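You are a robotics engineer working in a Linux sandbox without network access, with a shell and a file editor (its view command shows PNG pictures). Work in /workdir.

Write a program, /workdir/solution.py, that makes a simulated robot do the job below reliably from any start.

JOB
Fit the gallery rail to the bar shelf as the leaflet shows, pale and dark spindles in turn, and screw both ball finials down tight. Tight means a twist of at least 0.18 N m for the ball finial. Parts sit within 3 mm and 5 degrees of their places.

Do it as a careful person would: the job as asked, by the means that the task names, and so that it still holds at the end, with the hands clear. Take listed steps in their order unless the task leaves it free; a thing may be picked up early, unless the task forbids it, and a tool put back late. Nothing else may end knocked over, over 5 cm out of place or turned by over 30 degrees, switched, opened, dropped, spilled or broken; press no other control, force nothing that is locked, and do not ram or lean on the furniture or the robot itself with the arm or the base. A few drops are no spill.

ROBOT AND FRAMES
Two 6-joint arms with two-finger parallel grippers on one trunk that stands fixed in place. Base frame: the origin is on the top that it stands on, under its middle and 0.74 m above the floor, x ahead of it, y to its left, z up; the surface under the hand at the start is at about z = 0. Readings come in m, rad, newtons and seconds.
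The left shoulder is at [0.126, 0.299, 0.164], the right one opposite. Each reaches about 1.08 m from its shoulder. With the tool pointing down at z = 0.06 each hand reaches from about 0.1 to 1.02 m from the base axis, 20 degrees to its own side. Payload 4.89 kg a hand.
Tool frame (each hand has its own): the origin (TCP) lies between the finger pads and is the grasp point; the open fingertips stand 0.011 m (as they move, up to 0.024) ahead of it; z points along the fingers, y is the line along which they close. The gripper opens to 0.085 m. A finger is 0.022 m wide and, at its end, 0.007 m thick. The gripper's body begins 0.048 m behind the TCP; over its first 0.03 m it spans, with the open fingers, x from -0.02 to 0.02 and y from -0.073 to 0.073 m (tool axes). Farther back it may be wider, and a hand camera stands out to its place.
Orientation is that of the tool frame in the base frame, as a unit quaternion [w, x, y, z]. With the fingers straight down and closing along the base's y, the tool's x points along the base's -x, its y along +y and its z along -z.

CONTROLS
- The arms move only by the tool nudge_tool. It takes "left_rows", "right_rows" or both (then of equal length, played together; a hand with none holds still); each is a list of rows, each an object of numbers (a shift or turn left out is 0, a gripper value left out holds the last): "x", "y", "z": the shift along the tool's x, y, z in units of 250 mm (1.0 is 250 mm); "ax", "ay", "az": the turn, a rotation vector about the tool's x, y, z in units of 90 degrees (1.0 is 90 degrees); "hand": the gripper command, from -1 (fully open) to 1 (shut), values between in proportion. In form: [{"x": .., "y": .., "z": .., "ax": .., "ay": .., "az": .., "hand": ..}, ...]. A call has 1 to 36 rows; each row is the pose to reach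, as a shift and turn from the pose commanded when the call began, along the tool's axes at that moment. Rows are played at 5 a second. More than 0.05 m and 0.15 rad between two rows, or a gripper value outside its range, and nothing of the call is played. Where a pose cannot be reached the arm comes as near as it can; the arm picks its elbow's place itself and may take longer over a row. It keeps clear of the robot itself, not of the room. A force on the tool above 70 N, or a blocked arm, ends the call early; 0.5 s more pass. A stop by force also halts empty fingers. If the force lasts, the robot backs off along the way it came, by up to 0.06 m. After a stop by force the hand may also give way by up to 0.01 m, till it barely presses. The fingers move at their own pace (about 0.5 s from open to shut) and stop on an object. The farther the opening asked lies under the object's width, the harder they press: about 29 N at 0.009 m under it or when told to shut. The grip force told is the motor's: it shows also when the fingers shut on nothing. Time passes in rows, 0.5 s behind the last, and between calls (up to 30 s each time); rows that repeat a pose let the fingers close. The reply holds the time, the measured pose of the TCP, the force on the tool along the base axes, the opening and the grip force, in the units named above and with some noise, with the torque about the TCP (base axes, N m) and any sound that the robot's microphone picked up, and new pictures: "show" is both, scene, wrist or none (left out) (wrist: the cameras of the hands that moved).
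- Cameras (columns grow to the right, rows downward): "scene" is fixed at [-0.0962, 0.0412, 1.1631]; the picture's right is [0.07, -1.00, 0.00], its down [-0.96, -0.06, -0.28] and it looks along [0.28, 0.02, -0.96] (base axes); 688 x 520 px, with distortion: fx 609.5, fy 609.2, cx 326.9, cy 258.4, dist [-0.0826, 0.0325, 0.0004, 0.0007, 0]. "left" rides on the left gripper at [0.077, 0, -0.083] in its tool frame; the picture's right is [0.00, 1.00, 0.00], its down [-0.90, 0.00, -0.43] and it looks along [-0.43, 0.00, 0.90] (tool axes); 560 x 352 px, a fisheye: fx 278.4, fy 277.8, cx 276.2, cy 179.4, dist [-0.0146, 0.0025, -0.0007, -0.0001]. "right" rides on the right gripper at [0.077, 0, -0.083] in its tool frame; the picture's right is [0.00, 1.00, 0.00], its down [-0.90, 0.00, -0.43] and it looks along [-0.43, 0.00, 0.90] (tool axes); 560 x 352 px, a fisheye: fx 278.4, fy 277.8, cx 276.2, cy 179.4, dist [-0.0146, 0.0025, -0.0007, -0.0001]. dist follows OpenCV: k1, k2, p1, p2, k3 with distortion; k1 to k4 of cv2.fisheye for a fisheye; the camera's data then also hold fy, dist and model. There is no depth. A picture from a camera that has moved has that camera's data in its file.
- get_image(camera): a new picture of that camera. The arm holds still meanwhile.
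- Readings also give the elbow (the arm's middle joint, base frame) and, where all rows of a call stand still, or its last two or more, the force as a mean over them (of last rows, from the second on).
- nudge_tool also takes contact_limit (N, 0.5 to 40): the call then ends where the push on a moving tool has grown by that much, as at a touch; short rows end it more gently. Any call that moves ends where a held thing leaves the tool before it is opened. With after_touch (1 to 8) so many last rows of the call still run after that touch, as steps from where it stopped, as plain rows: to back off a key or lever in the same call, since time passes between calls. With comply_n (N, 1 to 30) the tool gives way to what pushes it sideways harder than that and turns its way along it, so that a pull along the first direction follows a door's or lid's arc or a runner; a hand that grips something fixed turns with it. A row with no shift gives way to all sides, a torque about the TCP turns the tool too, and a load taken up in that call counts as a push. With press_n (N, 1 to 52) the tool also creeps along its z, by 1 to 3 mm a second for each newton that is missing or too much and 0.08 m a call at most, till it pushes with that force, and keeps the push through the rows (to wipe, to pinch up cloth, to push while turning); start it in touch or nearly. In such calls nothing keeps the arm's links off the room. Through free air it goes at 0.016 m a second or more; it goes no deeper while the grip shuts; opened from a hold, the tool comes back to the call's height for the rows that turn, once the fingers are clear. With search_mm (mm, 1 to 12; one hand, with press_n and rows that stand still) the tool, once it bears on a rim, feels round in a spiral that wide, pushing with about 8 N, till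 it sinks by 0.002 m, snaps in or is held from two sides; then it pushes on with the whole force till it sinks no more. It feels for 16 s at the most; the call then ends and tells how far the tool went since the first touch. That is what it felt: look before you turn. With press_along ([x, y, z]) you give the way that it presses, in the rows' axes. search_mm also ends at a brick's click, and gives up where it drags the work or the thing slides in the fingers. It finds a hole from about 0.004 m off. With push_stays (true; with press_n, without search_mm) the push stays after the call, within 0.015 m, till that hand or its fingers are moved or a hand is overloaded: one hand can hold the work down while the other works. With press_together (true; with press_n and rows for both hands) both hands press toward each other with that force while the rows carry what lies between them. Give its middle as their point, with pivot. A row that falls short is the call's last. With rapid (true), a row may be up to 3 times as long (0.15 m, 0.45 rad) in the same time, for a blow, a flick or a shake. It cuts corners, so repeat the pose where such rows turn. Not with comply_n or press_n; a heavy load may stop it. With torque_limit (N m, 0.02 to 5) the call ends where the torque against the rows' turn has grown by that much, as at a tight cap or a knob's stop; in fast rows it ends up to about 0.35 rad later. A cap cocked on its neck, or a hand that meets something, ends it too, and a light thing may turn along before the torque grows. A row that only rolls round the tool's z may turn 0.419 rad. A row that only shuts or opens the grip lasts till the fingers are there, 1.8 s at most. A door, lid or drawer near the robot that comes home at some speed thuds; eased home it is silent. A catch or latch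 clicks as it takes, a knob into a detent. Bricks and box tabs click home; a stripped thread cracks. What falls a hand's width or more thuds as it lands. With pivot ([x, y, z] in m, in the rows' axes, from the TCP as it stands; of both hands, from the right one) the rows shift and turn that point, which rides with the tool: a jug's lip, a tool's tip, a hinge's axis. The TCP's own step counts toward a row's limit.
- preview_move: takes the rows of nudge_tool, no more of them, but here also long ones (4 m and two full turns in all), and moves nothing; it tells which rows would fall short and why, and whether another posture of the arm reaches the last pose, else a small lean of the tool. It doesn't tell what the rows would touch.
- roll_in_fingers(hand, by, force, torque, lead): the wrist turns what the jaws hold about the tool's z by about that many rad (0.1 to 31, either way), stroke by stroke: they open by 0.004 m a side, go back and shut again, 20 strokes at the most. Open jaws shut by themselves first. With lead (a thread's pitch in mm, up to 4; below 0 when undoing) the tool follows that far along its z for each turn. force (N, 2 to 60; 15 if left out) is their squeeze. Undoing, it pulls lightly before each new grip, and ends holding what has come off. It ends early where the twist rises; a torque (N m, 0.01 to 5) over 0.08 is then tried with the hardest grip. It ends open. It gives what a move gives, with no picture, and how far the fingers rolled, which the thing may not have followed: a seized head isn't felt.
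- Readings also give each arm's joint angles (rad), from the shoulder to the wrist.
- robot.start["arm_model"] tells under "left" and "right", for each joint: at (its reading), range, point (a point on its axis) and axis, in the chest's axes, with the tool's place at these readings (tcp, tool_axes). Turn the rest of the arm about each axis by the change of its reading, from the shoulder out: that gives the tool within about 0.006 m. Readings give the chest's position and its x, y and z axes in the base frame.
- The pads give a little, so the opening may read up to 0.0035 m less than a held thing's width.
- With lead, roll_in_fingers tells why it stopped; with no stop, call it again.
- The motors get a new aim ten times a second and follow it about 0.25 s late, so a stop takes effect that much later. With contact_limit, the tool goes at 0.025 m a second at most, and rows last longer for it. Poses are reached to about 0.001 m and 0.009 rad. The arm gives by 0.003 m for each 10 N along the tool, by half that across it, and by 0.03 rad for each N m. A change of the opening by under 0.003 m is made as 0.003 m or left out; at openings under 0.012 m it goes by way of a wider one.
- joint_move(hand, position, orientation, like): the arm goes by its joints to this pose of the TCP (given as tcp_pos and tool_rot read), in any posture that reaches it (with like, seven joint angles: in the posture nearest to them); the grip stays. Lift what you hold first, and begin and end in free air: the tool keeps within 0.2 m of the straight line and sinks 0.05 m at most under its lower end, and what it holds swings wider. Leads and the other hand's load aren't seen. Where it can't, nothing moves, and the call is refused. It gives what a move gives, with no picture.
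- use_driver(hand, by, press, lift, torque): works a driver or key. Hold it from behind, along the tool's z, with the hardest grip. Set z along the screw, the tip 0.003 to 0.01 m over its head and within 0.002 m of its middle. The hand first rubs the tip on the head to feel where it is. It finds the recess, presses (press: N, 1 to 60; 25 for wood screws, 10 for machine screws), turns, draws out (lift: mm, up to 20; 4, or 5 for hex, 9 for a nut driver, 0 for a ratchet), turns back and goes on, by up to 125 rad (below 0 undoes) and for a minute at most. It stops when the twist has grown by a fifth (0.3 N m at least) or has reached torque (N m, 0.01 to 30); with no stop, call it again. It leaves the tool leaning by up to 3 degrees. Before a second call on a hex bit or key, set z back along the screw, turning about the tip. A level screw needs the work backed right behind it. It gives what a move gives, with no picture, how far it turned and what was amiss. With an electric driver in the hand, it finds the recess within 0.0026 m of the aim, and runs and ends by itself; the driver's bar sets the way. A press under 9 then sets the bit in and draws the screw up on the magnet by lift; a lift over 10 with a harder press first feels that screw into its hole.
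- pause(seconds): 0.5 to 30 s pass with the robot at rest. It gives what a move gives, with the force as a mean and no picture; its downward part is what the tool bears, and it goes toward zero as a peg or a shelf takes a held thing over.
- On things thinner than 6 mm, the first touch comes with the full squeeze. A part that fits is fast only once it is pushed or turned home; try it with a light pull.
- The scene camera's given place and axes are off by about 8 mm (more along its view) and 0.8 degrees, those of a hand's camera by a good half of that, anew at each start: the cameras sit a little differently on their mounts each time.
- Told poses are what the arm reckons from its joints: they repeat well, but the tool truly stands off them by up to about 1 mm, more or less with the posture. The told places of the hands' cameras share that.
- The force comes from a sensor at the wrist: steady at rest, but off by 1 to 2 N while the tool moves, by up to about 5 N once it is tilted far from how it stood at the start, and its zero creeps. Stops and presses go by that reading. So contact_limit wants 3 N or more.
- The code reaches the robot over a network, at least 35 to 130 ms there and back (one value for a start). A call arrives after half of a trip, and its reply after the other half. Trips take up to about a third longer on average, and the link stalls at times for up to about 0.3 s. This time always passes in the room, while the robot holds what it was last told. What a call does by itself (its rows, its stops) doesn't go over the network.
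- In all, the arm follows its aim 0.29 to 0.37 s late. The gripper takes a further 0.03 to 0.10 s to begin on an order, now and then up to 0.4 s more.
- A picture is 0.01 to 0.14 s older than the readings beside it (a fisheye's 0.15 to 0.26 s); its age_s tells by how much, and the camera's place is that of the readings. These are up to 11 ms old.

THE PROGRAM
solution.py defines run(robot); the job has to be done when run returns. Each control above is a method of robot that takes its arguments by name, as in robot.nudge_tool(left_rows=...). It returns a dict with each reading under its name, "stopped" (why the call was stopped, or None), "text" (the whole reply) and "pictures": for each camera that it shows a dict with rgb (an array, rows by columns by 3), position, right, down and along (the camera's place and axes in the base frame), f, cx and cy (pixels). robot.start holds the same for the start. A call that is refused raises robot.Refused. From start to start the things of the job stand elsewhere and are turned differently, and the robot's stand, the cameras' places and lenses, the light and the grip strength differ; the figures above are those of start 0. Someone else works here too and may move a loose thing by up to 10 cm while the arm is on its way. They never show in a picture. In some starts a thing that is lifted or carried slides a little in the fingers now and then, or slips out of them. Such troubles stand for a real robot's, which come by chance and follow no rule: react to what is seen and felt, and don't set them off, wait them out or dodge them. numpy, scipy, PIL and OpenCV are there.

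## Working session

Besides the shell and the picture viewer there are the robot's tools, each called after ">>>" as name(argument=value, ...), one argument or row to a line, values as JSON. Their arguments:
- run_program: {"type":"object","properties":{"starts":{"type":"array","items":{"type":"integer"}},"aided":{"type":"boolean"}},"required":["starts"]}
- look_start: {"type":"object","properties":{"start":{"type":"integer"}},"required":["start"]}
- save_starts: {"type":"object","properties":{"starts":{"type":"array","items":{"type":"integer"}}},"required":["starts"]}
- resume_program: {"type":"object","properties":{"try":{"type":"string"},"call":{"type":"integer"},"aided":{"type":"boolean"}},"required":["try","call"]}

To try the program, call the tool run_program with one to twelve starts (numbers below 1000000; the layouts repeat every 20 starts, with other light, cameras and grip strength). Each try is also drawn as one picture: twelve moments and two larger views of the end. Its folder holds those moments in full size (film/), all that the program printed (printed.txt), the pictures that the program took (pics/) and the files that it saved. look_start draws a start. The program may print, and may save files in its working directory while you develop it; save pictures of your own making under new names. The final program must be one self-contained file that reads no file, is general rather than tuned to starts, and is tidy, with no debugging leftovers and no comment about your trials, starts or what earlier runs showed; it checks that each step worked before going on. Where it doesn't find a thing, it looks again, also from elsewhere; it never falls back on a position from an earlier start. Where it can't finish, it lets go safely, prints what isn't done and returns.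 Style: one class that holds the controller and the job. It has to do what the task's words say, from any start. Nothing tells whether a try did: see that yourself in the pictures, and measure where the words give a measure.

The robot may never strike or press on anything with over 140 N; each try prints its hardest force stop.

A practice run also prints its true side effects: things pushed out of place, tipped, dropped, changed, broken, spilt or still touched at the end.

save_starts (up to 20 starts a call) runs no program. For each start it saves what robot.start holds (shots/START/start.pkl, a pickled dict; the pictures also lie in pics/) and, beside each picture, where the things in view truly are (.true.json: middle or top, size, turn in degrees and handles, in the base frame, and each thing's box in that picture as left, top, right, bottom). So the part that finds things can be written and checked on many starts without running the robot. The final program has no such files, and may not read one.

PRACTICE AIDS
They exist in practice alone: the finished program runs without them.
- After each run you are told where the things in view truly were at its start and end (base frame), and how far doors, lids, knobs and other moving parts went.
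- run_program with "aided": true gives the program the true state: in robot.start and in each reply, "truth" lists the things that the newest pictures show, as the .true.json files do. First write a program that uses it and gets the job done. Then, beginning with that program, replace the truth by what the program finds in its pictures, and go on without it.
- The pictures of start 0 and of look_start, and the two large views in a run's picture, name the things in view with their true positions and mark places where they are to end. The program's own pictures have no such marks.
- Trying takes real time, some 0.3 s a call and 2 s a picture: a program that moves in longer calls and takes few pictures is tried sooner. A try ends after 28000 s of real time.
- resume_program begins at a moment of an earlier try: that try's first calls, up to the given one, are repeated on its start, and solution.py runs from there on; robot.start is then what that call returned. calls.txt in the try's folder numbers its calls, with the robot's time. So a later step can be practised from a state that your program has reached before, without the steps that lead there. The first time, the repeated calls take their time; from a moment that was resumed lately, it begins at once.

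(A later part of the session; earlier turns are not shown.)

>>> run_program(
  starts=[801,802,803,805,807,808,810,812,813,815,817,818],
)

```text
start 801: the program ran to its end; ended at 1525 s after 448 calls; force stops 0; side effects: none; picture: runs/046_start801/film.png
truly, at the start (base frame, m): bar shelf middle [0.221, 0.035, 0.06], turned -91.0 degrees; pale spindle middle [0.24, 0.44, 0.053], turned -90.0 degrees; dark spindle middle [0.3, 0.44, 0.053], turned -90.0 degrees; pale spindle middle [0.24, 0.39, 0.053], turned -90.0 degrees; dark spindle middle [0.3, 0.39, 0.053], turned -90.0 degrees; pale spindle middle [0.24, 0.34, 0.053], turned -90.0 degrees; dark spindle middle [0.3, 0.34, 0.053], turned -90.0 degrees; pale spindle middle [0.24, 0.29, 0.053], turned -90.0 degrees; end post middle [0.326, -0.253, 0.039], turned 171.0 degrees; end post middle [0.223, -0.191, 0.039], turned -77.0 degrees; hand rail middle [0.426, 0.419, 0.015], turned 81.0 degrees; ball finial middle [0.276, -0.198, 0.022], turned -133.0 degrees; ball finial middle [0.266, -0.366, 0.013], turned -108.0 degrees; gallery rail leaflet middle [0.566, -0.35, 0.133], turned -89.0 degrees; rail rest middle [0.394, 0.368, 0.007], turned -88.0 degrees; spindle block middle [0.27, 0.365, 0.011], turned -90.0 degrees
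truly, at the end (base frame, m): bar shelf middle [0.219, 0.035, 0.06], turned -91.0 degrees; pale spindle middle [0.167, 0.162, 0.066], turned -90.0 degrees; dark spindle middle [0.166, 0.12, 0.066], turned -90.0 degrees; pale spindle middle [0.166, 0.078, 0.066], turned 0.0 degrees; dark spindle middle [0.165, 0.036, 0.066], turned 121.0 degrees; pale spindle middle [0.164, -0.006, 0.066], turned 150.0 degrees; dark spindle middle [0.162, -0.048, 0.066], turned 150.0 degrees; pale spindle middle [0.161, -0.09, 0.066], turned 30.0 degrees; end post middle [0.168, 0.204, 0.064], turned -158.0 degrees; end post middle [0.16, -0.132, 0.064], turned 40.0 degrees; hand rail middle [0.165, 0.036, 0.101], turned -91.0 degrees; ball finial middle [0.16, -0.132, 0.125], turned 132.0 degrees; ball finial middle [0.169, 0.204, 0.125], turned 94.0 degrees
A ball finial is down and tight at 0.27 N m.
A ball finial is down and tight at 0.27 N m.

start 802: the program ran to its end; ended at 1657 s after 522 calls; force stops 0; side effects: none; picture: runs/046_start802/film.png
truly, at the start (base frame, m): bar shelf middle [0.182, 0.046, 0.06], turned -93.0 degrees; pale spindle middle [0.209, 0.453, 0.053], turned -93.0 degrees; dark spindle middle [0.269, 0.449, 0.053], turned -93.0 degrees; pale spindle middle [0.206, 0.403, 0.053], turned -93.0 degrees; dark spindle middle [0.266, 0.399, 0.053], turned -93.0 degrees; pale spindle middle [0.203, 0.353, 0.053], turned -93.0 degrees; dark spindle middle [0.263, 0.349, 0.053], turned -93.0 degrees; pale spindle middle [0.2, 0.303, 0.053], turned -93.0 degrees; end post middle [0.317, -0.32, 0.011], turned -98.0 degrees; end post middle [0.147, -0.319, 0.03], turned -116.0 degrees; hand rail middle [0.354, 0.383, 0.021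], turned -90.0 degrees; ball finial middle [0.147, -0.173, 0.013], turned 118.0 degrees; ball finial middle [0.243, -0.174, 0.017], turned 107.0 degrees; gallery rail leaflet middle [0.508, -0.335, 0.133], turned -94.0 degrees; net curtain middle [0.541, 0.629, 0.67], its own corners [[0.422, 0.64, 0.17], [0.641, 0.635, 0.163], [0.663, 0.631, 1.163], [0.44, 0.628, 1.17]], 1% lying open; rail rest middle [0.354, 0.383, 0.007], turned -90.0 degrees
truly, at the end (base frame, m): bar shelf middle [0.181, 0.048, 0.06], turned -93.0 degrees; pale spindle middle [0.129, 0.093, 0.066], turned -19.0 degrees; dark spindle middle [0.13, 0.134, 0.066], turned -139.0 degrees; pale spindle middle [0.125, 0.009, 0.066], turned -49.0 degrees; dark spindle middle [0.126, 0.05, 0.066], turned 30.0 degrees; pale spindle middle [0.12, -0.075, 0.066], turned -19.0 degrees; dark spindle middle [0.122, -0.033, 0.066], turned 164.0 degrees; pale spindle middle [0.133, 0.176, 0.066], turned -173.0 degrees; end post middle [0.135, 0.218, 0.064], turned 35.0 degrees; end post middle [0.118, -0.117, 0.064], turned -89.0 degrees; hand rail middle [0.126, 0.051, 0.101], turned -93.0 degrees; ball finial middle [0.135, 0.218, 0.125], turned 179.0 degrees; ball finial middle [0.118, -0.117, 0.125], turned 87.0 degrees
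Setback with the pale spindle: the right arm was stopped on its way: stopped in row 24 (right hand): the held thing left the tool; the commanded pose is now the measured one.
A ball finial is down and tight at 0.27 N m.
Setback with the ball finial: the part slipped from the fingers.
A ball finial is down and tight at 0.27 N m.

start 803: the program ran to its end; ended at 1572 s after 471 calls; force stops 0; side effects: none; picture: runs/046_start803/film.png
truly, at the start (base frame, m): bar shelf middle [0.211, 0.082, 0.06], turned -94.0 degrees; pale spindle middle [0.19, 0.49, 0.053], turned -90.0 degrees; dark spindle middle [0.25, 0.49, 0.053], turned -90.0 degrees; pale spindle middle [0.19, 0.44, 0.053], turned -90.0 degrees; dark spindle middle [0.25, 0.44, 0.053], turned -90.0 degrees; pale spindle middle [0.19, 0.39, 0.053], turned -90.0 degrees; dark spindle middle [0.25, 0.39, 0.053], turned -90.0 degrees; pale spindle middle [0.19, 0.34, 0.053], turned -90.0 degrees; end post middle [0.23, -0.258, 0.039], turned 47.0 degrees; end post middle [0.228, -0.126, 0.036], turned 63.0 degrees; hand rail middle [0.371, 0.391, 0.021], turned -96.0 degrees; ball finial middle [0.17, -0.266, 0.022], turned -159.0 degrees; ball finial middle [0.279, -0.319, 0.013], turned -88.0 degrees; spindle block middle [0.22, 0.415, 0.011], turned -90.0 degrees; rail rest middle [0.371, 0.391, 0.007], turned -96.0 degrees; gallery rail leaflet middle [0.509, -0.282, 0.133], turned -91.0 degrees
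truly, at the end (base frame, m): bar shelf middle [0.207, 0.088, 0.06], turned -95.0 degrees; end post middle [0.137, -0.075, 0.064], turned 139.0 degrees; end post middle [0.168, 0.26, 0.064], turned 38.0 degrees; hand rail middle [0.152, 0.093, 0.101], turned -95.0 degrees; ball finial middle [0.137, -0.075, 0.125], turned -73.0 degrees; ball finial middle [0.168, 0.26, 0.125], turned -147.0 degrees
A ball finial is down and tight at 0.27 N m.
Setback with the ball finial: the ball finial was not where it had been.
A ball finial is down and tight at 0.27 N m.

start 805: the program ran to its end; ended at 1606 s after 469 calls; force stops 0; side effects: none; picture: runs/046_start805/film.png
truly, at the start (base frame, m): bar shelf middle [0.188, 0.096, 0.06], turned -92.0 degrees; pale spindle middle [0.208, 0.503, 0.053], turned -95.0 degrees; dark spindle middle [0.268, 0.498, 0.053], turned -95.0 degrees; pale spindle middle [0.204, 0.453, 0.053], turned -95.0 degrees; dark spindle middle [0.263, 0.448, 0.053], turned -95.0 degrees; pale spindle middle [0.199, 0.403, 0.053], turned -95.0 degrees; dark spindle middle [0.259, 0.398, 0.053], turned -95.0 degrees; pale spindle middle [0.195, 0.353, 0.053], turned -95.0 degrees; end post middle [0.307, -0.118, 0.011], turned -24.0 degrees; end post middle [0.245, -0.322, 0.013], turned -169.0 degrees; hand rail middle [0.371, 0.475, 0.021], turned 79.0 degrees; ball finial middle [0.166, -0.168, 0.022], turned -67.0 degrees; ball finial middle [0.152, -0.288, 0.015], turned -114.0 degrees; gallery rail leaflet middle [0.508, -0.274, 0.133], turned -93.0 degrees; rail rest middle [0.348, 0.388, 0.007], turned -91.0 degrees; spindle block middle [0.231, 0.425, 0.011], turned -95.0 degrees
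truly, at the end (base frame, m): bar shelf middle [0.186, 0.094, 0.06], turned -92.0 degrees; pale spindle middle [0.135, 0.222, 0.066], turned -80.0 degrees; dark spindle middle [0.134, 0.179, 0.066], turned 55.0 degrees; pale spindle middle [0.132, 0.138, 0.066], turned -19.0 degrees; dark spindle middle [0.131, 0.096, 0.066], turned 40.0 degrees; pale spindle middle [0.129, 0.053, 0.066], turned -35.0 degrees; dark spindle middle [0.128, 0.012, 0.066], turned -64.0 degrees; pale spindle middle [0.126, -0.031, 0.066], turned -4.0 degrees; end post middle [0.125, -0.072, 0.064], turned -154.0 degrees; end post middle [0.136, 0.264, 0.064], turned 70.0 degrees; hand rail middle [0.131, 0.095, 0.101], turned -92.0 degrees; ball finial middle [0.125, -0.072, 0.125], turned 151.0 degrees; ball finial middle [0.136, 0.263, 0.125], turned 126.0 degrees
A ball finial is down and tight at 0.27 N m.
A ball finial is down and tight at 0.27 N m.

start 807: the program ran to its end; ended at 1499 s after 592 calls; force stops 0; side effects: none; picture: runs/046_start807/film.png
truly, at the start (base frame, m): bar shelf middle [0.165, 0.094, 0.06], turned 95.0 degrees; pale spindle middle [0.209, 0.503, 0.053], turned -93.0 degrees; dark spindle middle [0.269, 0.5, 0.053], turned -93.0 degrees; pale spindle middle [0.206, 0.453, 0.053], turned -93.0 degrees; dark spindle middle [0.266, 0.45, 0.053], turned -93.0 degrees; pale spindle middle [0.204, 0.403, 0.053], turned -93.0 degrees; dark spindle middle [0.264, 0.4, 0.053], turned -93.0 degrees; pale spindle middle [0.201, 0.353, 0.053], turned -93.0 degrees; end post middle [0.318, -0.155, 0.011], turned -92.0 degrees; end post middle [0.256, -0.219, 0.039], turned 54.0 degrees; hand rail middle [0.394, 0.392, 0.012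], turned -88.0 degrees; ball finial middle [0.175, -0.191, 0.022], turned -47.0 degrees; ball finial middle [0.145, -0.284, 0.013], turned 85.0 degrees; spindle block middle [0.235, 0.426, 0.011], turned -93.0 degrees; rail rest middle [0.344, 0.322, 0.007], turned -92.0 degrees; gallery rail leaflet middle [0.508, -0.276, 0.133], turned -93.0 degrees
truly, at the end (base frame, m): bar shelf middle [0.164, 0.094, 0.06], turned 95.0 degrees; pale spindle middle [0.208, 0.225, 0.066], turned -78.0 degrees; dark spindle middle [0.211, 0.183, 0.066], turned 58.0 degrees; pale spindle middle [0.215, 0.141, 0.066], turned -18.0 degrees; dark spindle middle [0.219, 0.099, 0.066], turned -123.0 degrees; pale spindle middle [0.223, 0.057, 0.066], turned -18.0 degrees; dark spindle middle [0.226, 0.015, 0.066], turned 103.0 degrees; pale spindle middle [0.23, -0.026, 0.066], turned 102.0 degrees; end post middle [0.204, 0.267, 0.064], turned -58.0 degrees; end post middle [0.233, -0.069, 0.064], turned 179.0 degrees; hand rail middle [0.219, 0.1, 0.102], turned -85.0 degrees; ball finial middle [0.233, -0.069, 0.125], turned 91.0 degrees; ball finial middle [0.145, -0.284, 0.013], turned 84.0 degrees
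Setback with the ball finial: the finial did not come down tight.
Setback with the ball finial: the shelf has been moved.
Setback with the ball finial: the shelf has been moved.
Setback with the ball finial: the shelf has been moved.
Setback with the ball finial: the shelf has been moved.
Setback with the ball finial: the shelf has been moved.
Setback with the ball finial: the shelf has been moved.
Setback with the ball finial: the shelf has been moved.
Setback with the ball finial: the shelf has been moved.
Setback with the ball finial: the shelf has been moved.
Setback with the ball finial: the shelf has been moved.
Setback with the ball finial: the shelf has been moved.
Setback with the ball finial: the shelf has been moved.
Setback with the ball finial: the shelf has been moved.
Setback with the ball finial: the shelf has been moved.
Setback with the ball finial: the shelf has been moved.
Setback with the ball finial: the shelf has been moved.
Setback with the ball finial: the shelf has been moved.
Setback with the ball finial: the shelf has been moved.
Setback with the ball finial: the shelf has been moved.
Setback with the ball finial: the shelf has been moved.
Setback with the ball finial: the shelf has been moved.
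Setback with the ball finial: the shelf has been moved.
Setback with the ball finial: the shelf has been moved.
Setback with the ball finial: the shelf has been moved.
Setback with the ball finial: the shelf has been moved.
Setback with the ball finial: the shelf has been moved.
Setback with the ball finial: the shelf has been moved.
Stopped: the shelf has been moved. Not done: ball finial, ball finial.

start 808: the program ran to its end; ended at 1702 s after 468 calls; force stops 0; side effects: none; picture: runs/046_start808/film.png
truly, at the start (base frame, m): bar shelf middle [0.215, 0.044, 0.06], turned -103.0 degrees; pale spindle middle [0.24, 0.44, 0.053], turned -90.0 degrees; dark spindle middle [0.3, 0.44, 0.053], turned -90.0 degrees; pale spindle middle [0.24, 0.39, 0.053], turned -90.0 degrees; dark spindle middle [0.3, 0.39, 0.053], turned -90.0 degrees; pale spindle middle [0.24, 0.34, 0.053], turned -90.0 degrees; dark spindle middle [0.3, 0.34, 0.053], turned -90.0 degrees; pale spindle middle [0.24, 0.29, 0.053], turned -90.0 degrees; end post middle [0.232, -0.381, 0.011], turned 1.0 degrees; end post middle [0.32, -0.311, 0.039], turned 83.0 degrees; hand rail middle [0.389, 0.405, 0.021], turned -89.0 degrees; ball finial middle [0.24, -0.225, 0.026], turned -90.0 degrees; ball finial middle [0.367, -0.18, 0.013], turned 78.0 degrees; gallery rail leaflet middle [0.566, -0.291, 0.133], turned -93.0 degrees; peg board middle [0.27, -0.26, 0.012], turned -90.0 degrees; rail rest middle [0.389, 0.405, 0.007], turned -89.0 degrees
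truly, at the end (base frame, m): bar shelf middle [0.213, 0.046, 0.06], turned -104.0 degrees; hand rail middle [0.16, 0.059, 0.101], turned 76.0 degrees; ball finial middle [0.12, -0.104, 0.125], turned -55.0 degrees; ball finial middle [0.2, 0.222, 0.125], turned -125.0 degrees
A ball finial is down and tight at 0.27 N m.
A ball finial is down and tight at 0.22 N m.

start 810: the program ran to its end; ended at 1511 s after 433 calls; force stops 0; side effects: none; picture: runs/046_start810/film.png
truly, at the start (base frame, m): bar shelf middle [0.18, 0.083, 0.06], turned -94.0 degrees; pale spindle middle [0.208, 0.492, 0.053], turned -91.0 degrees; dark spindle middle [0.268, 0.491, 0.053], turned -91.0 degrees; pale spindle middle [0.207, 0.442, 0.053], turned -91.0 degrees; dark spindle middle [0.267, 0.441, 0.053], turned -91.0 degrees; pale spindle middle [0.206, 0.392, 0.053], turned -91.0 degrees; dark spindle middle [0.266, 0.391, 0.053], turned -91.0 degrees; pale spindle middle [0.205, 0.342, 0.053], turned -91.0 degrees; end post middle [0.248, -0.196, 0.039], turned 0.0 degrees; end post middle [0.269, -0.277, 0.039], turned 56.0 degrees; hand rail middle [0.36, 0.338, 0.021], turned -100.0 degrees; ball finial middle [0.168, -0.267, 0.022], turned -71.0 degrees; ball finial middle [0.3, -0.198, 0.013], turned -14.0 degrees; gallery rail leaflet middle [0.522, -0.286, 0.133], turned -91.0 degrees; rail rest middle [0.36, 0.338, 0.007], turned -100.0 degrees; spindle block middle [0.237, 0.416, 0.011], turned -91.0 degrees
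truly, at the end (base frame, m): bar shelf middle [0.177, 0.085, 0.06], turned -95.0 degrees; pale spindle middle [0.133, 0.215, 0.066], turned -106.0 degrees; dark spindle middle [0.13, 0.173, 0.066], turned 74.0 degrees; pale spindle middle [0.126, 0.131, 0.066], turned -16.0 degrees; dark spindle middle [0.123, 0.09, 0.066], turned 29.0 degrees; pale spindle middle [0.119, 0.048, 0.066], turned -47.0 degrees; end post middle [0.137, 0.257, 0.064], turned 139.0 degrees; hand rail middle [0.123, 0.09, 0.101], turned -95.0 degrees; ball finial middle [0.109, -0.078, 0.125], turned -102.0 degrees; ball finial middle [0.137, 0.257, 0.125], turned 21.0 degrees
A ball finial is down and tight at 0.27 N m.
A ball finial is down and tight at 0.27 N m.

start 812: the program ran to its end; ended at 1491 s after 456 calls; force stops 0; side effects: none; picture: runs/046_start812/film.png
truly, at the start (base frame, m): bar shelf middle [0.208, 0.044, 0.06], turned -89.0 degrees; pale spindle middle [0.249, 0.462, 0.053], turned -90.0 degrees; dark spindle middle [0.309, 0.462, 0.053], turned -90.0 degrees; pale spindle middle [0.249, 0.412, 0.053], turned -90.0 degrees; dark spindle middle [0.309, 0.412, 0.053], turned -90.0 degrees; pale spindle middle [0.249, 0.362, 0.053], turned -90.0 degrees; dark spindle middle [0.309, 0.362, 0.053], turned -90.0 degrees; pale spindle middle [0.249, 0.312, 0.053], turned -90.0 degrees; end post middle [0.214, -0.246, 0.039], turned 21.0 degrees; end post middle [0.342, -0.24, 0.03], turned 159.0 degrees; hand rail middle [0.432, 0.436, 0.021], turned -103.0 degrees; ball finial middle [0.184, -0.192, 0.013], turned 171.0 degrees; ball finial middle [0.214, -0.341, 0.015], turned -131.0 degrees; gallery rail leaflet middle [0.561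, -0.247, 0.133], turned -92.0 degrees; street window outer sliding window middle [0.317, 0.761, 0.655], slid to 0.0 (shut 0.0, open 0.55); net curtain middle [0.59, 0.628, 0.67], its own corners [[0.47, 0.636, 0.17], [0.689, 0.637, 0.163], [0.713, 0.631, 1.163], [0.49, 0.628, 1.17]], 1% lying open
truly, at the end (base frame, m): bar shelf middle [0.205, 0.043, 0.06], turned -89.0 degrees; pale spindle middle [0.149, 0.169, 0.066], turned -105.0 degrees; dark spindle middle [0.15, 0.127, 0.066], turned -75.0 degrees; pale spindle middle [0.15, 0.085, 0.066], turned 0.0 degrees; dark spindle middle [0.15, 0.043, 0.066], turned 60.0 degrees; pale spindle middle [0.151, 0.001, 0.066], turned 119.0 degrees; dark spindle middle [0.151, -0.042, 0.066], turned 105.0 degrees; pale spindle middle [0.152, -0.084, 0.066], turned 120.0 degrees; end post middle [0.153, -0.126, 0.064], turned 51.0 degrees; end post middle [0.148, 0.21, 0.064], turned 24.0 degrees; hand rail middle [0.15, 0.042, 0.101], turned 91.0 degrees; ball finial middle [0.153, -0.125, 0.125], turned 1.0 degrees; ball finial middle [0.148, 0.211, 0.125], turned 45.0 degrees
truly, parts that move: street window outer sliding window slides from 0 (shut) to 550 (open) mm: 0 at the start, 0 to 0 on the way, 0 at the end
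A ball finial is down and tight at 0.27 N m.
A ball finial is down and tight at 0.27 N m.

start 813: the program ran to its end; ended at 1514 s after 444 calls; force stops 0; side effects: none; picture: runs/046_start813/film.png
truly, at the start (base frame, m): bar shelf middle [0.227, 0.041, 0.06], turned -92.0 degrees; pale spindle middle [0.24, 0.44, 0.053], turned -90.0 degrees; dark spindle middle [0.3, 0.44, 0.053], turned -90.0 degrees; pale spindle middle [0.24, 0.39, 0.053], turned -90.0 degrees; dark spindle middle [0.3, 0.39, 0.053], turned -90.0 degrees; pale spindle middle [0.24, 0.34, 0.053], turned -90.0 degrees; dark spindle middle [0.3, 0.34, 0.053], turned -90.0 degrees; pale spindle middle [0.24, 0.29, 0.053], turned -90.0 degrees; end post middle [0.307, -0.191, 0.039], turned 45.0 degrees; end post middle [0.313, -0.234, 0.039], turned 96.0 degrees; hand rail middle [0.427, 0.374, 0.021], turned -106.0 degrees; ball finial middle [0.253, -0.233, 0.022], turned 104.0 degrees; ball finial middle [0.279, -0.346, 0.013], turned -100.0 degrees; gallery rail leaflet middle [0.564, -0.256, 0.133], turned -92.0 degrees; rail rest middle [0.427, 0.374, 0.007], turned -106.0 degrees; spindle block middle [0.27, 0.365, 0.011], turned -90.0 degrees
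truly, at the end (base frame, m): bar shelf middle [0.226, 0.042, 0.06], turned -92.0 degrees; pale spindle middle [0.174, 0.169, 0.066], turned -89.0 degrees; dark spindle middle [0.173, 0.127, 0.066], turned -90.0 degrees; pale spindle middle [0.172, 0.085, 0.066], turned -15.0 degrees; dark spindle middle [0.171, 0.043, 0.066], turned -75.0 degrees; pale spindle middle [0.169, 0.001, 0.066], turned -60.0 degrees; dark spindle middle [0.168, -0.04, 0.066], turned 135.0 degrees; pale spindle middle [0.167, -0.082, 0.066], turned 15.0 degrees; end post middle [0.167, -0.125, 0.064], turned 43.0 degrees; end post middle [0.175, 0.211, 0.064], turned 141.0 degrees; hand rail middle [0.171, 0.044, 0.101], turned -92.0 degrees; ball finial middle [0.166, -0.125, 0.125], turned 86.0 degrees; ball finial middle [0.175, 0.211, 0.125], turned 7.0 degrees
A ball finial is down and tight at 0.27 N m.
A ball finial is down and tight at 0.27 N m.

start 815: the program ran to its end; ended at 1460 s after 419 calls; force stops 0; side effects: none; picture: runs/046_start815/film.png
truly, at the start (base frame, m): bar shelf middle [0.201, 0.037, 0.06], turned -83.0 degrees; pale spindle middle [0.203, 0.447, 0.053], turned -87.0 degrees; dark spindle middle [0.263, 0.45, 0.053], turned -87.0 degrees; pale spindle middle [0.206, 0.397, 0.053], turned -87.0 degrees; dark spindle middle [0.266, 0.4, 0.053], turned -87.0 degrees; pale spindle middle [0.208, 0.347, 0.053], turned -87.0 degrees; dark spindle middle [0.268, 0.35, 0.053], turned -87.0 degrees; pale spindle middle [0.211, 0.297, 0.053], turned -87.0 degrees; end post middle [0.254, -0.386, 0.013], turned -25.0 degrees; end post middle [0.113, -0.263, 0.011], turned -91.0 degrees; hand rail middle [0.354, 0.377, 0.021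], turned -96.0 degrees; ball finial middle [0.19, -0.225, 0.026], turned -90.0 degrees; ball finial middle [0.307, -0.233, 0.017], turned 0.0 degrees; gallery rail leaflet middle [0.494, -0.305, 0.133], turned -89.0 degrees; net curtain middle [0.541, 0.629, 0.67], its own corners [[0.422, 0.64, 0.17], [0.641, 0.635, 0.163], [0.663, 0.631, 1.163], [0.44, 0.628, 1.17]], 1% lying open; rail rest middle [0.354, 0.377, 0.007], turned -96.0 degrees
truly, at the end (base frame, m): bar shelf middle [0.197, 0.039, 0.06], turned -83.0 degrees; pale spindle middle [0.127, 0.157, 0.066], turned -87.0 degrees; dark spindle middle [0.132, 0.116, 0.066], turned -147.0 degrees; pale spindle middle [0.137, 0.074, 0.066], turned 3.0 degrees; dark spindle middle [0.143, 0.032, 0.066], turned -57.0 degrees; pale spindle middle [0.148, -0.009, 0.066], turned -12.0 degrees; dark spindle middle [0.154, -0.051, 0.066], turned -102.0 degrees; pale spindle middle [0.159, -0.092, 0.066], turned 48.0 degrees; end post middle [0.121, 0.199, 0.064], turned 57.0 degrees; end post middle [0.164, -0.135, 0.064], turned -82.0 degrees; hand rail middle [0.143, 0.033, 0.101], turned -83.0 degrees; ball finial middle [0.164, -0.134, 0.125], turned -70.0 degrees; ball finial middle [0.121, 0.199, 0.125], turned -128.0 degrees
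A ball finial is down and tight at 0.27 N m.
A ball finial is down and tight at 0.27 N m.

start 817: the program ran to its end; ended at 2066 s after 629 calls; force stops 0; side effects: none; picture: runs/046_start817/film.png
truly, at the start (base frame, m): bar shelf middle [0.225, 0.047, 0.06], turned -89.0 degrees; dark spindle middle [0.3, 0.44, 0.053], turned -90.0 degrees; pale spindle middle [0.24, 0.39, 0.053], turned -90.0 degrees; dark spindle middle [0.3, 0.39, 0.053], turned -90.0 degrees; pale spindle middle [0.24, 0.34, 0.053], turned -90.0 degrees; dark spindle middle [0.3, 0.34, 0.053], turned -90.0 degrees; pale spindle middle [0.24, 0.29, 0.053], turned -90.0 degrees; end post middle [0.327, -0.193, 0.039], turned 103.0 degrees; end post middle [0.367, -0.275, 0.011], turned -90.0 degrees; hand rail middle [0.435, 0.338, 0.02], turned -109.0 degrees; ball finial middle [0.24, -0.164, 0.016], turned 90.0 degrees; ball finial middle [0.274, -0.367, 0.013], turned -119.0 degrees; gallery rail leaflet middle [0.548, -0.309, 0.133], turned -88.0 degrees; rail rest middle [0.416, 0.319, 0.007], turned -95.0 degrees; net curtain middle [0.591, 0.629, 0.67], its own corners [[0.472, 0.64, 0.17], [0.691, 0.635, 0.163], [0.713, 0.631, 1.163], [0.49, 0.628, 1.17]], 1% lying open; peg board middle [0.27, -0.26, 0.012], turned -90.0 degrees
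truly, at the end (base frame, m): bar shelf middle [0.22, 0.044, 0.06], turned -89.0 degrees; pale spindle middle [0.164, 0.169, 0.066], turned -90.0 degrees; dark spindle middle [0.164, 0.127, 0.066], turned -90.0 degrees; pale spindle middle [0.165, 0.085, 0.066], turned -15.0 degrees; dark spindle middle [0.165, 0.043, 0.066], turned 45.0 degrees; pale spindle middle [0.166, 0.001, 0.066], turned -135.0 degrees; dark spindle middle [0.167, -0.041, 0.066], turned 135.0 degrees; pale spindle middle [0.167, -0.083, 0.066], turned 30.0 degrees; end post middle [0.168, -0.124, 0.064], turned 140.0 degrees; end post middle [0.163, 0.211, 0.064], turned -108.0 degrees; hand rail middle [0.165, 0.044, 0.101], turned -89.0 degrees; ball finial middle [0.163, 0.211, 0.125], turned -154.0 degrees; ball finial middle [0.168, -0.125, 0.125], turned -163.0 degrees
Setback with the hand rail: the rail sits askew in the fingers.
A ball finial is down and tight at 0.27 N m.
Setback with the ball finial: the fingers stopped 12 mm short of the ball finial.
Setback with the ball finial: the part slipped from the fingers.
A ball finial is down and tight at 0.27 N m.

start 818: the program ran to its end; ended at 1407 s after 416 calls; force stops 0; side effects: none; picture: runs/046_start818/film.png
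truly, at the start (base frame, m): bar shelf middle [0.228, 0.041, 0.06], turned -91.0 degrees; pale spindle middle [0.253, 0.447, 0.053], turned -91.0 degrees; dark spindle middle [0.313, 0.445, 0.053], turned -91.0 degrees; pale spindle middle [0.252, 0.397, 0.053], turned -91.0 degrees; dark spindle middle [0.312, 0.395, 0.053], turned -91.0 degrees; pale spindle middle [0.251, 0.347, 0.053], turned -91.0 degrees; dark spindle middle [0.311, 0.345, 0.053], turned -91.0 degrees; pale spindle middle [0.25, 0.297, 0.053], turned -91.0 degrees; end post middle [0.368, -0.167, 0.011], turned -15.0 degrees; end post middle [0.251, -0.215, 0.039], turned -28.0 degrees; hand rail middle [0.425, 0.408, 0.017], turned 103.0 degrees; ball finial middle [0.237, -0.289, 0.022], turned 131.0 degrees; ball finial middle [0.32, -0.35, 0.013], turned -96.0 degrees; rail rest middle [0.395, 0.375, 0.007], turned -91.0 degrees; gallery rail leaflet middle [0.557, -0.349, 0.133], turned -89.0 degrees; spindle block middle [0.281, 0.371, 0.011], turned -91.0 degrees
truly, at the end (base frame, m): bar shelf middle [0.229, 0.041, 0.06], turned -92.0 degrees; pale spindle middle [0.065, 0.001, 0.009], turned -4.0 degrees; dark spindle middle [0.313, 0.445, 0.053], turned -91.0 degrees; pale spindle middle [0.172, 0.001, 0.066], turned -31.0 degrees; dark spindle middle [0.312, 0.395, 0.053], turned -91.0 degrees; pale spindle middle [0.197, 0.16, 0.043], turned -119.0 degrees; dark spindle middle [0.311, 0.345, 0.053], turned -91.0 degrees; pale spindle middle [0.17, -0.083, 0.066], turned 28.0 degrees; end post middle [0.368, -0.167, 0.011], turned -15.0 degrees; end post middle [0.251, -0.215, 0.039], turned -28.0 degrees; hand rail middle [0.425, 0.408, 0.017], turned 103.0 degrees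; ball finial middle [0.237, -0.289, 0.022], turned 131.0 degrees; ball finial middle [0.32, -0.35, 0.013], turned -96.0 degrees
Setback with the pale spindle: the spindle has slid to the tips of the fingers.
Setback with the pale spindle: no way was found to take the pale spindle.
Setback with the pale spindle: no way was found to take the pale spindle.
Setback with the pale spindle: no way was found to take the pale spindle.
Setback with the pale spindle: no way was found to take the pale spindle.
Setback with the pale spindle: no way was found to take the pale spindle.
Setback with the pale spindle: no way was found to take the pale spindle.
Setback with the pale spindle: no way was found to take the pale spindle.
Setback with the pale spindle: no way was found to take the pale spindle.
Setback with the pale spindle: no way was found to take the pale spindle.
Setback with the pale spindle: no way was found to take the pale spindle.
Setback with the pale spindle: no way was found to take the pale spindle.
Setback with the pale spindle: no way was found to take the pale spindle.
Setback with the pale spindle: no way was found to take the pale spindle.
Setback with the pale spindle: no way was found to take the pale spindle.
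Setback with the pale spindle: no way was found to take the pale spindle.
Setback with the pale spindle: no way was found to take the pale spindle.
Setback with the pale spindle: no way was found to take the pale spindle.
Setback with the pale spindle: no way was found to take the pale spindle.
Setback with the pale spindle: no way was found to take the pale spindle.
Setback with the pale spindle: no way was found to take the pale spindle.
Setback with the pale spindle: no way was found to take the pale spindle.
Setback with the pale spindle: no way was found to take the pale spindle.
Setback with the pale spindle: no way was found to take the pale spindle.
Setback with the pale spindle: no way was found to take the pale spindle.
Setback with the pale spindle: no way was found to take the pale spindle.
Setback with the pale spindle: no way was found to take the pale spindle.
Setback with the pale spindle: no way was found to take the pale spindle.
Setback with the pale spindle: no way was found to take the pale spindle.
Setback with the pale spindle: no way was found to take the pale spindle.
Stopped: no way was found to take the pale spindle. Not done: pale spindle, dark spindle, dark spindle, dark spindle, end post, end post, hand rail, ball finial, ball finial.
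```

```bash
cd /workdir
ls runs/046_start807 runs/046_start807/pics | head -20; ls runs/046_start807/pics | wc -l; grep -n "roll_in" runs/046_start807/calls.txt | cut -c1-300; cat dev/p.py; cat src/30_shelf.py
```

```text
runs/046_start807:
calls.txt
film
film.png
pics
printed.txt
solution.py

runs/046_start807/pics:
000_left.json
000_left.png
000_right.json
000_right.png
000_scene.json
000_scene.png
009_left.json
009_left.png
011_left.json
011_left.png
014_left.json
388
392:392 1112.2 s roll_in_fingers
393:393 1161.6 s roll_in_fingers
394:394 1210.9 s roll_in_fingers
395:395 1222.6 s roll_in_fingers
396:396 1241.5 s roll_in_fingers
from data import *
import sys
R=glob.glob('/workdir/runs/%s*'%sys.argv[1])[0]
ims=[]
for i in sys.argv[2:]:
    im=cv2.imread(glob.glob(R+'/pics/%s_*.png'%i)[0])[:,:,::-1]
    im=cv2.resize(im.astype(np.float32),None,fx=.7,fy=.7,interpolation=cv2.INTER_AREA)
    cv2.putText(im,str(i),(5,20),0,.7,(255,255,0),2); ims.append(im)
sheet(ims,3)

    # ------------------------------------------------------------ the shelf

    @staticmethod
    def on_shelf(shelf, along, across=0.0, up=0.0):
        """A point given from the middle hole: along the row, across it toward the shelf's body, and up."""
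        return shelf.place + np.stack(np.broadcast_arrays(along, across, up), -1) @ shelf.axes.T

    def shelf_body(self):
        return part_at(SHELF, self.on_shelf(self.shelf, 0, SHELF.half[1] - HOLE_INSET, -SHELF.half[2]), self.shelf.axes)

    def seated(self, seat):
        return part_at(seat.kind, self.on_shelf(self.shelf, seat.along, 0, seat.up), self.shelf.axes)

    def spot_shelf(self, view):
        """The shelf is the row of seven holes that has a broad field of the same wood on one side."""
        best = None
        spots = dark_spots(view, level_grid((0.0, 0.5), (-0.32, 0.42), SHELF_TOP, 0.001), 0.008)
        for (middle, along), side in product(rows_of_holes(spots, 7), (1, -1)):
            shelf = Item(place=middle, axes=frame(Z, side * along))
            wood = np.median(patches(view, self.on_shelf(shelf, (np.arange(6) - 2.5) * PITCH))[0], 0)
            field, seen = patches(view, self.on_shelf(shelf, *np.mgrid[-0.17:0.171:0.02, 0.02:0.121:0.02]))
            alike = np.mean(np.abs(np.log((field[seen] + 10) / (wood + 10))).max(-1) < 0.25)
            if alike > (best[0] if best else 0.7):
                best = (alike, shelf)

    def calibrate(self, hand, views, shelf):
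        """Fits the camera's mount and the shelf's pose together to the holes in these views. Tells how well."""
        rim = np.tile(ring(1, 16), (7, 1))
        holes = np.repeat((np.arange(7) - 3) * PITCH, 16)[:, None] * X
        offset, axes = self.told_mount[hand]

        def mount(p):
            return offset + p[:3], axes @ turn(p[3:6])

        def outline(p, view):
            turned = turn(p[9] * Z) @ shelf.axes
            points = shelf.place + p[6:9] + (holes + (HOLE_RADIUS + p[10]) * rim) @ turned.T
            return self.mount_view(view, mount(p)), points, rim @ turned.T, 1.0

        spread = np.array([0.004] * 3 + [0.01] * 3 + [0.01, 0.01, 0.001, 0.03, 0.0005])
        # The holes are first paired by their middles, which works from farther off than their rims do.
        pairs = []
        for view in views:
            grid = self.on_shelf(shelf, *np.mgrid[-0.15:0.15:0.001, -0.025:0.025:0.001])
            spots = dark_spots(self.mount_view(view, self.told_mount[hand]), grid, 0.008)
            number = np.round((spots - shelf.place) @ shelf.axes[:, 0] / PITCH).astype(int)
            pairs.append((np.clip(number + 3, 0, 6), project(view, spots)))

        def misses(scaled):
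            outlines = (outline(scaled * spread, view) for view in views)
            return np.concatenate([(project(view, points.reshape(7, -1, 3).mean(1))[numbers] - pixels).ravel()
                                   for (view, points, *_), (numbers, pixels) in zip(outlines, pairs)] + [scaled])

        rough = least_squares(misses, np.zeros(len(spread)), loss='soft_l1').x * spread
        p, share = fit_outline(views, outline, spread, (2, 1.5, 1.5), darker_inside, rough)
        self.mount[hand] = mount(p)
        shelf.place, shelf.axes = shelf.place + p[6:9], turn(p[9] * Z) @ shelf.axes
        between = self.on_shelf(shelf, *np.mgrid[-0.15:0.151:0.01, 0.015:0.061:0.015])
        colours = [rgb[seen] for rgb, seen in (patches(self.mount_view(view), between) for view in views)]
        self.wood[hand] = np.median(np.vstack(colours), 0)
        self.note('calibrated', hand, share, p * 1000, shelf.place)
        return share

    def get_to_know_shelf(self, hand):
        """Finds the empty shelf, and learns from it where this hand's camera sits and how it sees the wood."""
        s = SIDE[hand]
        for x, y in ((0.24, 0.05), (0.3, 0.12), (0.2, -0.03), (0.36, 0.03)):
            views = self.look(hand, np.array([x - 0.03, y, SHELF_TOP]), np.array([x, y, 0.42]), [X, -X])
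            shelf = views and self.spot_shelf(views[0])
            if shelf:
                for eye, down in (([0.03, 0, 0.21], X), ([0.06, -0.08 * s, 0.21], s * Y),
                                  ([0.14, 0, 0.2], -X), ([0.04, 0.1 * s, 0.21], -s * Y)):
                    views += self.look(hand, shelf.place, shelf.place + eye, [down])
                if len(views) > 3 and self.calibrate(hand, views, shelf) > 0.85:
                    self.shelf, self.shelf_level[hand] = shelf, shelf.place[2]
                    return
        raise Setback('the shelf was not found')

    def capped(self):
        return any(seat.filled for seat in self.seats if seat.kind is RAIL)

    def fit_shelf(self, views, guess, hidden_by=()):
        """Measures the shelf anew by its top's edges and the row of holes, from a guess. Tells whether they fit."""
        long, short = np.arange(-0.18, 0.181, 0.008), np.arange(-0.01, 0.121, 0.005)
        edges = [(long, -HOLE_INSET, Y), (long, 2 * SHELF.half[1] - HOLE_INSET, -Y),
                 (-SHELF.half[0], short, X), (SHELF.half[0], short, -X)]
        edges = [(np.column_stack(np.broadcast_arrays(along, across, 0)), inward) for along, across, inward in edges]
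        rim = np.tile(ring(1, 16), (7, 1))
        holes = np.repeat(np.arange(-3, 4) * PITCH, 16)[:, None] * X + (HOLE_RADIUS - 0.0003) * rim
        points = np.vstack([line for line, _ in edges] + [holes + RAIL_TOP * self.capped() * Z])
        toward_wood = np.vstack([np.tile(inward, (len(line), 1)) for line, inward in edges] + [rim])
        level = np.append(guess.place[:2], self.shelf_level[views[0].hand])

        def placed(p):
            return Item(place=level + np.append(p[:2], 0), axes=turn(p[2] * Z) @ guess.axes)

        before, self.shelf = self.shelf, placed(np.zeros(3))
        weights, at = {}, self.on_shelf(self.shelf, *points.T)
        for view in views:
            # Where a side of the shelf shows as a narrow strip, its lower edge would be taken for the upper one.
            sight, distance = unit(at - view.eye), np.linalg.norm(at - view.eye, axis=1)
            side = (sight * (toward_wood @ guess.axes.T)).sum(1) * 2 * SHELF.half[2] / distance
            weights[view] = (side < 0) | (side * view.focus[0] > 12) | (np.arange(len(at)) >= len(at) - len(holes))
            for part in self.known()[1:] + list(hidden_by):
                top = part.middle[2] + lowest(part.kind, -part.axes)
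                weights[view] &= (inside_part(part, view.eye, sight) < -0.003) | (at[:, 2] > top - 0.002)

        def outline(p, view):
            return view, self.on_shelf(placed(p), *points.T), toward_wood @ placed(p).axes.T, weights[view]

        p, share = fit_outline(views, outline, np.array([0.005, 0.005, 0.03]), (6, 3, 1.5, 1.5), darker_inside)
        self.shelf = placed(p) if share > 0.65 else before
        self.note('shelf', round(share, 2), (placed(p).place - before.place) * 1000, round(p[2] / DEG, 2))
        return share > 0.65

    def spot_moved_shelf(self, views):
        """The shelf's rough pose by its outline alone, turned as little as may be from how it stood."""
        body = self.shelf_body()
        grid = level_grid((-0.25, 0.25), (-0.35, 0.35), 0, 0.003) + body.middle + SHELF.half[2] * Z
        yaws = turn_of(body.axes)[2] + np.arange(-40, 41, 1.5) * DEG
        _, place, axes = best_patch(self.agreed(views, 'wood', grid)[0], grid, outlined(SHELF.half), yaws)
        return Item(place=place - (SHELF.half[1] - HOLE_INSET) * axes[:, 1], axes=axes)

    def measure_shelf(self, hand, along=0.0):
        """Pictures the shelf from over its body, so that what stands on it shows against the bench behind."""
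        for across, up in ((0.1, 0.2), (0.05, 0.32), (0.14, 0.28)):
            views = self.look(hand, self.on_shelf(self.shelf, along, 0, 0.03),
                              self.on_shelf(self.shelf, along / 2, across, up), [X, -X])
            if views and (self.fit_shelf(views, self.shelf) or self.fit_shelf(views, self.spot_moved_shelf(views))):
                return views
        raise Setback('the shelf could not be measured')

    def match_at(self, seat, views):
        """How well the pictures show a seat's part in its seat. A finial may still stand proud: that is noted."""
        part, matches = self.seated(seat), {}
        for proud in np.arange(-0.002, 0.0081, 0.001) if seat.kind is FINIAL else (0,):
            raised = part_at(part.kind, part.middle + proud * Z, part.axes)
            matches[proud] = match(raised, [evidence(view, raised, 0.006, 0.001, self.known(seat)) for view in views])
        seat.proud = max(matches, key=matches.get)
        return matches[seat.proud]

    def check_seats(self, hand, seat):
        """Looks whether this seat holds its part, and whether the spindles that stand free are still there."""
        views = self.measure_shelf(hand, seat.along)
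        for other in self.seats:
            if other is seat or (other.filled and not self.capped() and other.kind in (PALE, DARK)):
                found = self.match_at(other, views)
                self.note('  seat', other.kind.name, round(other.along, 3), round(found, 2), other.proud)
                if found < (0.4 if other is seat else 0.1):
                    closer = self.look_round(hand, self.seated(other).middle, 0.18, 3, other)
                    found = self.match_at(other, closer + views) - 0.2
                    self.note('  closer', round(found + 0.2, 2))
                other.filled = found > 0.1
                other.done = other.filled and (other.done or other.kind is not FINIAL)
```

View /workdir/runs/046_start807/film.png

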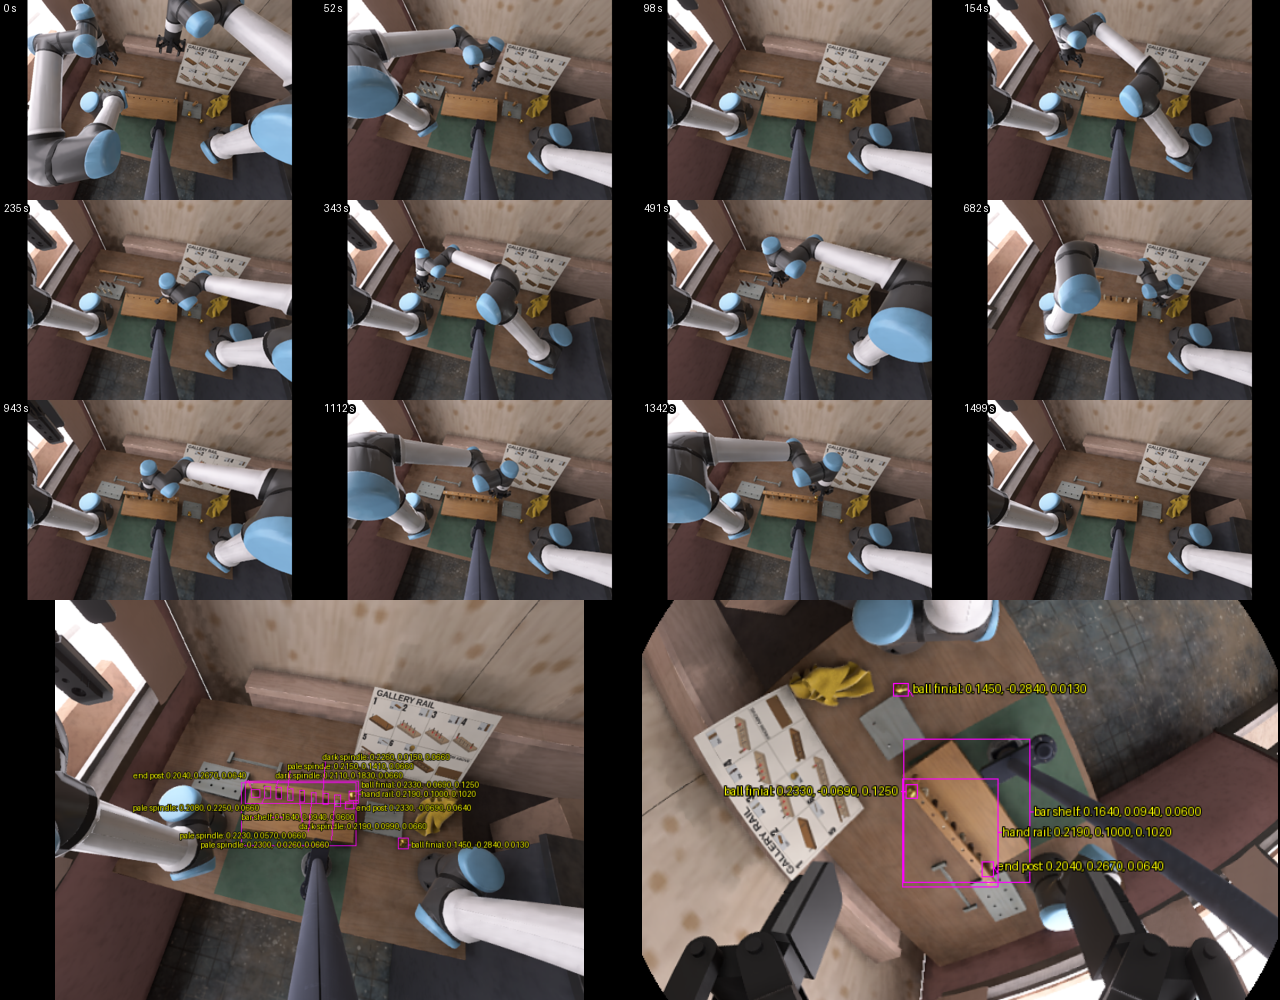

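```bash
cd /workdir && sed -n 380,420p runs/046_start807/calls.txt | cut -c1-200; ls runs/046_start807/pics | grep png | awk -F_ '$1>370 && $1<425' | tr '\n' ' '
```

```text
380 1050.7 s nudge_tool
381 1051.8 s nudge_tool
382 1053.5 s nudge_tool
383 1061.4 s nudge_tool
384 1062.7 s nudge_tool
385 1062.7 s get_image
386 1064.8 s nudge_tool
387 1064.9 s get_image
388 1066.6 s nudge_tool
389 1066.7 s get_image
390 1067.8 s nudge_tool
391 1070.5 s nudge_tool
392 1112.2 s roll_in_fingers
393 1161.6 s roll_in_fingers
394 1210.9 s roll_in_fingers
395 1222.6 s roll_in_fingers
396 1241.5 s roll_in_fingers
397 1243.2 s nudge_tool
398 1249.1 s nudge_tool
399 1249.2 s get_image
400 1251.2 s nudge_tool
401 1251.3 s get_image
402 1252.2 s nudge_tool
403 1253.9 s nudge_tool
404 1254.0 s get_image
405 1258.1 s nudge_tool
406 1258.2 s get_image
407 1260.3 s nudge_tool
408 1260.3 s get_image
409 1261.2 s nudge_tool
410 1262.9 s nudge_tool
411 1263.0 s get_image
412 1266.9 s nudge_tool
413 1267.0 s get_image
414 1269.1 s nudge_tool
415 1269.1 s get_image
416 1270.0 s nudge_tool
417 1271.7 s nudge_tool
418 1271.8 s get_image
419 1274.9 s nudge_tool
420 1275.0 s get_image
372_right.png 374_right.png 377_right.png 379_right.png 384_right.png 389_right.png 393_right.png 397_left.png 399_left.png 401_left.png 403_left.png 414_left.png 416_left.png 419_left.png 421_left.png 
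```

```bash
cd /workdir && ls runs/046_start807/pics | grep png | awk -F_ '$1>410 && $1<460' | tr '\n' ' '; grep get_image runs/046_start807/calls.txt | wc -l; ls runs/046_start807/pics/*.png | wc -l; grep -n get_image runs/046_start807/calls.txt | awk '{print NR": "$1}' | sed -n 100,114p | tr '\n' ' '; echo; ls runs/046_start807/pics/*.png | grep -v 000_ | awk '{print NR": "$1}' | sed -n 100,114p | sed 's/runs.*pics.//' | tr '\n' ' '; cat dev/rep.py | head -60
```

```text
414_left.png 416_left.png 419_left.png 421_left.png 426_left.png 435_left.png 437_left.png 439_left.png 451_left.png 453_left.png 456_left.png 458_left.png 191
194
100: 355:355 101: 365:365 102: 367:367 103: 370:370 104: 372:372 105: 377:377 106: 385:385 107: 387:387 108: 389:389 109: 399:399 110: 401:401 111: 404:404 112: 406:406 113: 408:408 114: 411:411 
100: 403_left.png 101: 414_left.png 102: 416_left.png 103: 419_left.png 104: 421_left.png 105: 426_left.png 106: 435_left.png 107: 437_left.png 108: 439_left.png 109: 451_left.png 110: 453_left.png 111: 456_left.png 112: 458_left.png 113: 460_left.png 114: 463_left.png # offline replay of saved shots of whole-job runs
from data import *
KINDS={k.name:k for k in (PALE,DARK,POST,FINIAL,RAIL,SHELF)}
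class P(GalleryRailFitter):
    quiet=False
    def note(s,*a):
        if not s.quiet: print(*a)
    def truth_of(s,part):
        T=[t for t in s.T if t['name']==part.kind.name]
        if not T: return ''
        t=min(T,key=lambda t:np.linalg.norm(part.middle-t['centre'])); return 'err%s tilt %s'%(np.round((part.middle-t['centre'])*1000,1),t.get('tilt'))
    def describe(s,p): return '%s %s t%.0f m%.2f %s'%(p.kind.name,np.round(p.middle*1000),tilt_of(p.axes)/DEG,p.match,s.truth_of(p))
_c={}
def shots(run):
    if run not in _c: _c.clear(); _c[run]=pickle.load(open(glob.glob('/workdir/runs/'+run)[0]+'/shots.pkl','rb'))
    return _c[run]
def scene(run,idx,drop=()):
    D=shots(run); f=P(R0(D['start'])); S=[D['shots'][i] for i in idx]; p=S[-1]
    f.mount[p['hand']]=p['mount']; f.wood[p['hand']]=p['wood']; f.unseen=[]
    K=[part_at(KINDS[n],m,a) for n,m,a in p['known']]
    f.shelf=Item(place=K[0].middle-K[0].axes@[0,SHELF.half[1]-HOLE_INSET,-SHELF.half[2]],axes=K[0].axes)
    f.shelf_level={h:f.shelf.place[2] for h in SIDE}
    for s in f.seats: s.along*=np.sign(f.shelf.axes[1,0])
    for k in K[1:]:
        seat=[s for s in f.seats if s.kind is k.kind and np.linalg.norm(f.seated(s).middle-k.middle)<.001]
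        if seat: seat[0].filled=True
        elif k.kind not in drop: f.loose.append(k)
    T={}
    for q in S:
        for t in q.get('truth') or []: T[(t['name'],tuple(t['centre']))]=t
    f.T=list(T.values())
    return f,[f.view_of(q['hand'],q,q['opening']) for q in S]
def marks(run,pat):
    return [(int(re.search(r'#(\d+)\]',l).group(1)),l.strip()) for l in open(glob.glob('/workdir/runs/'+run)[0]+'/log.txt') if re.search(pat,l)]
```

```bash
cd /workdir/dev && python p.py 046_start807 435 437 439 451 453 456 && cat data.py | head -40 && cat ../runs/046_start807/pics/453_left.json
```

```text
import glob,pickle,re,numpy as np,cv2
from lib import *
np.set_printoptions(precision=4, suppress=True, linewidth=220)
RUNS=sorted(glob.glob('/workdir/runs/008_*')+glob.glob('/workdir/runs/009_*')+glob.glob('/workdir/runs/010_*'),key=lambda r:int(r.split('start')[-1])%20)
class R0:
    def __init__(s,st): s.start=st
def load(run):
    if isinstance(run,int): run=RUNS[run]
    D=pickle.load(open(run+'/shots.pkl','rb')); f=GalleryRailFitter(R0(D['start']))
    T={}
    for p in D['shots']:
        for t in p.get('truth') or []: T[(t['name'],tuple(t['centre']))]=t
    return f,D['shots'],list(T.values())
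def views(f,S,tag=None,hand=None):
    return [f.view_of(p['hand'],p,p['opening']) for p in S if (tag is None or p['tag'] in tag.split()) and (hand is None or p['hand']==hand)]
def sheet(ims,cols,name='a'):
    ims=[np.clip(i,0,255).astype(np.uint8) for i in ims]; ims=[i[:,:,::-1] if i.ndim==3 else np.dstack([i]*3) for i in ims]
    while len(ims)%cols: ims.append(ims[0]*0)
    cv2.imwrite(f'/workdir/v/{name}.png',np.vstack([np.hstack(ims[i:i+cols]) for i in range(0,len(ims),cols)]))
def cal(n):
    f,S,T=load(n); f.sh={}
    for hand in SIDE:
        f.sh[hand]=f.spot_shelf(views(f,S,'over',hand)[0]); f.calibrate(hand,views(f,S,'over cal',hand),f.sh[hand])
    f.shelf=f.sh['left']
    return f,S,T
def crop(v,c,r=.035,n=140):
    px=project(v,c); h=v.focus[0]*r/np.linalg.norm(c-v.eye)
    g=np.stack(np.meshgrid(np.linspace(-h,h,n),np.linspace(-h,h,n)),-1)+px
    return sample(v.rgb,g,cv2.INTER_CUBIC)
{"position": [0.1743, 0.0068, 0.3524], "right": [0.0198, 0.963, -0.2686], "down": [0.9337, 0.0782, 0.3495], "along": [0.3576, -0.2577, -0.8976], "f": 278.4, "cx": 276.2, "cy": 179.4, "fy": 277.8, "dist": [-0.0146, 0.0025, -0.0007, -0.0001], "model": "fisheye", "age_s": 0.232}
```

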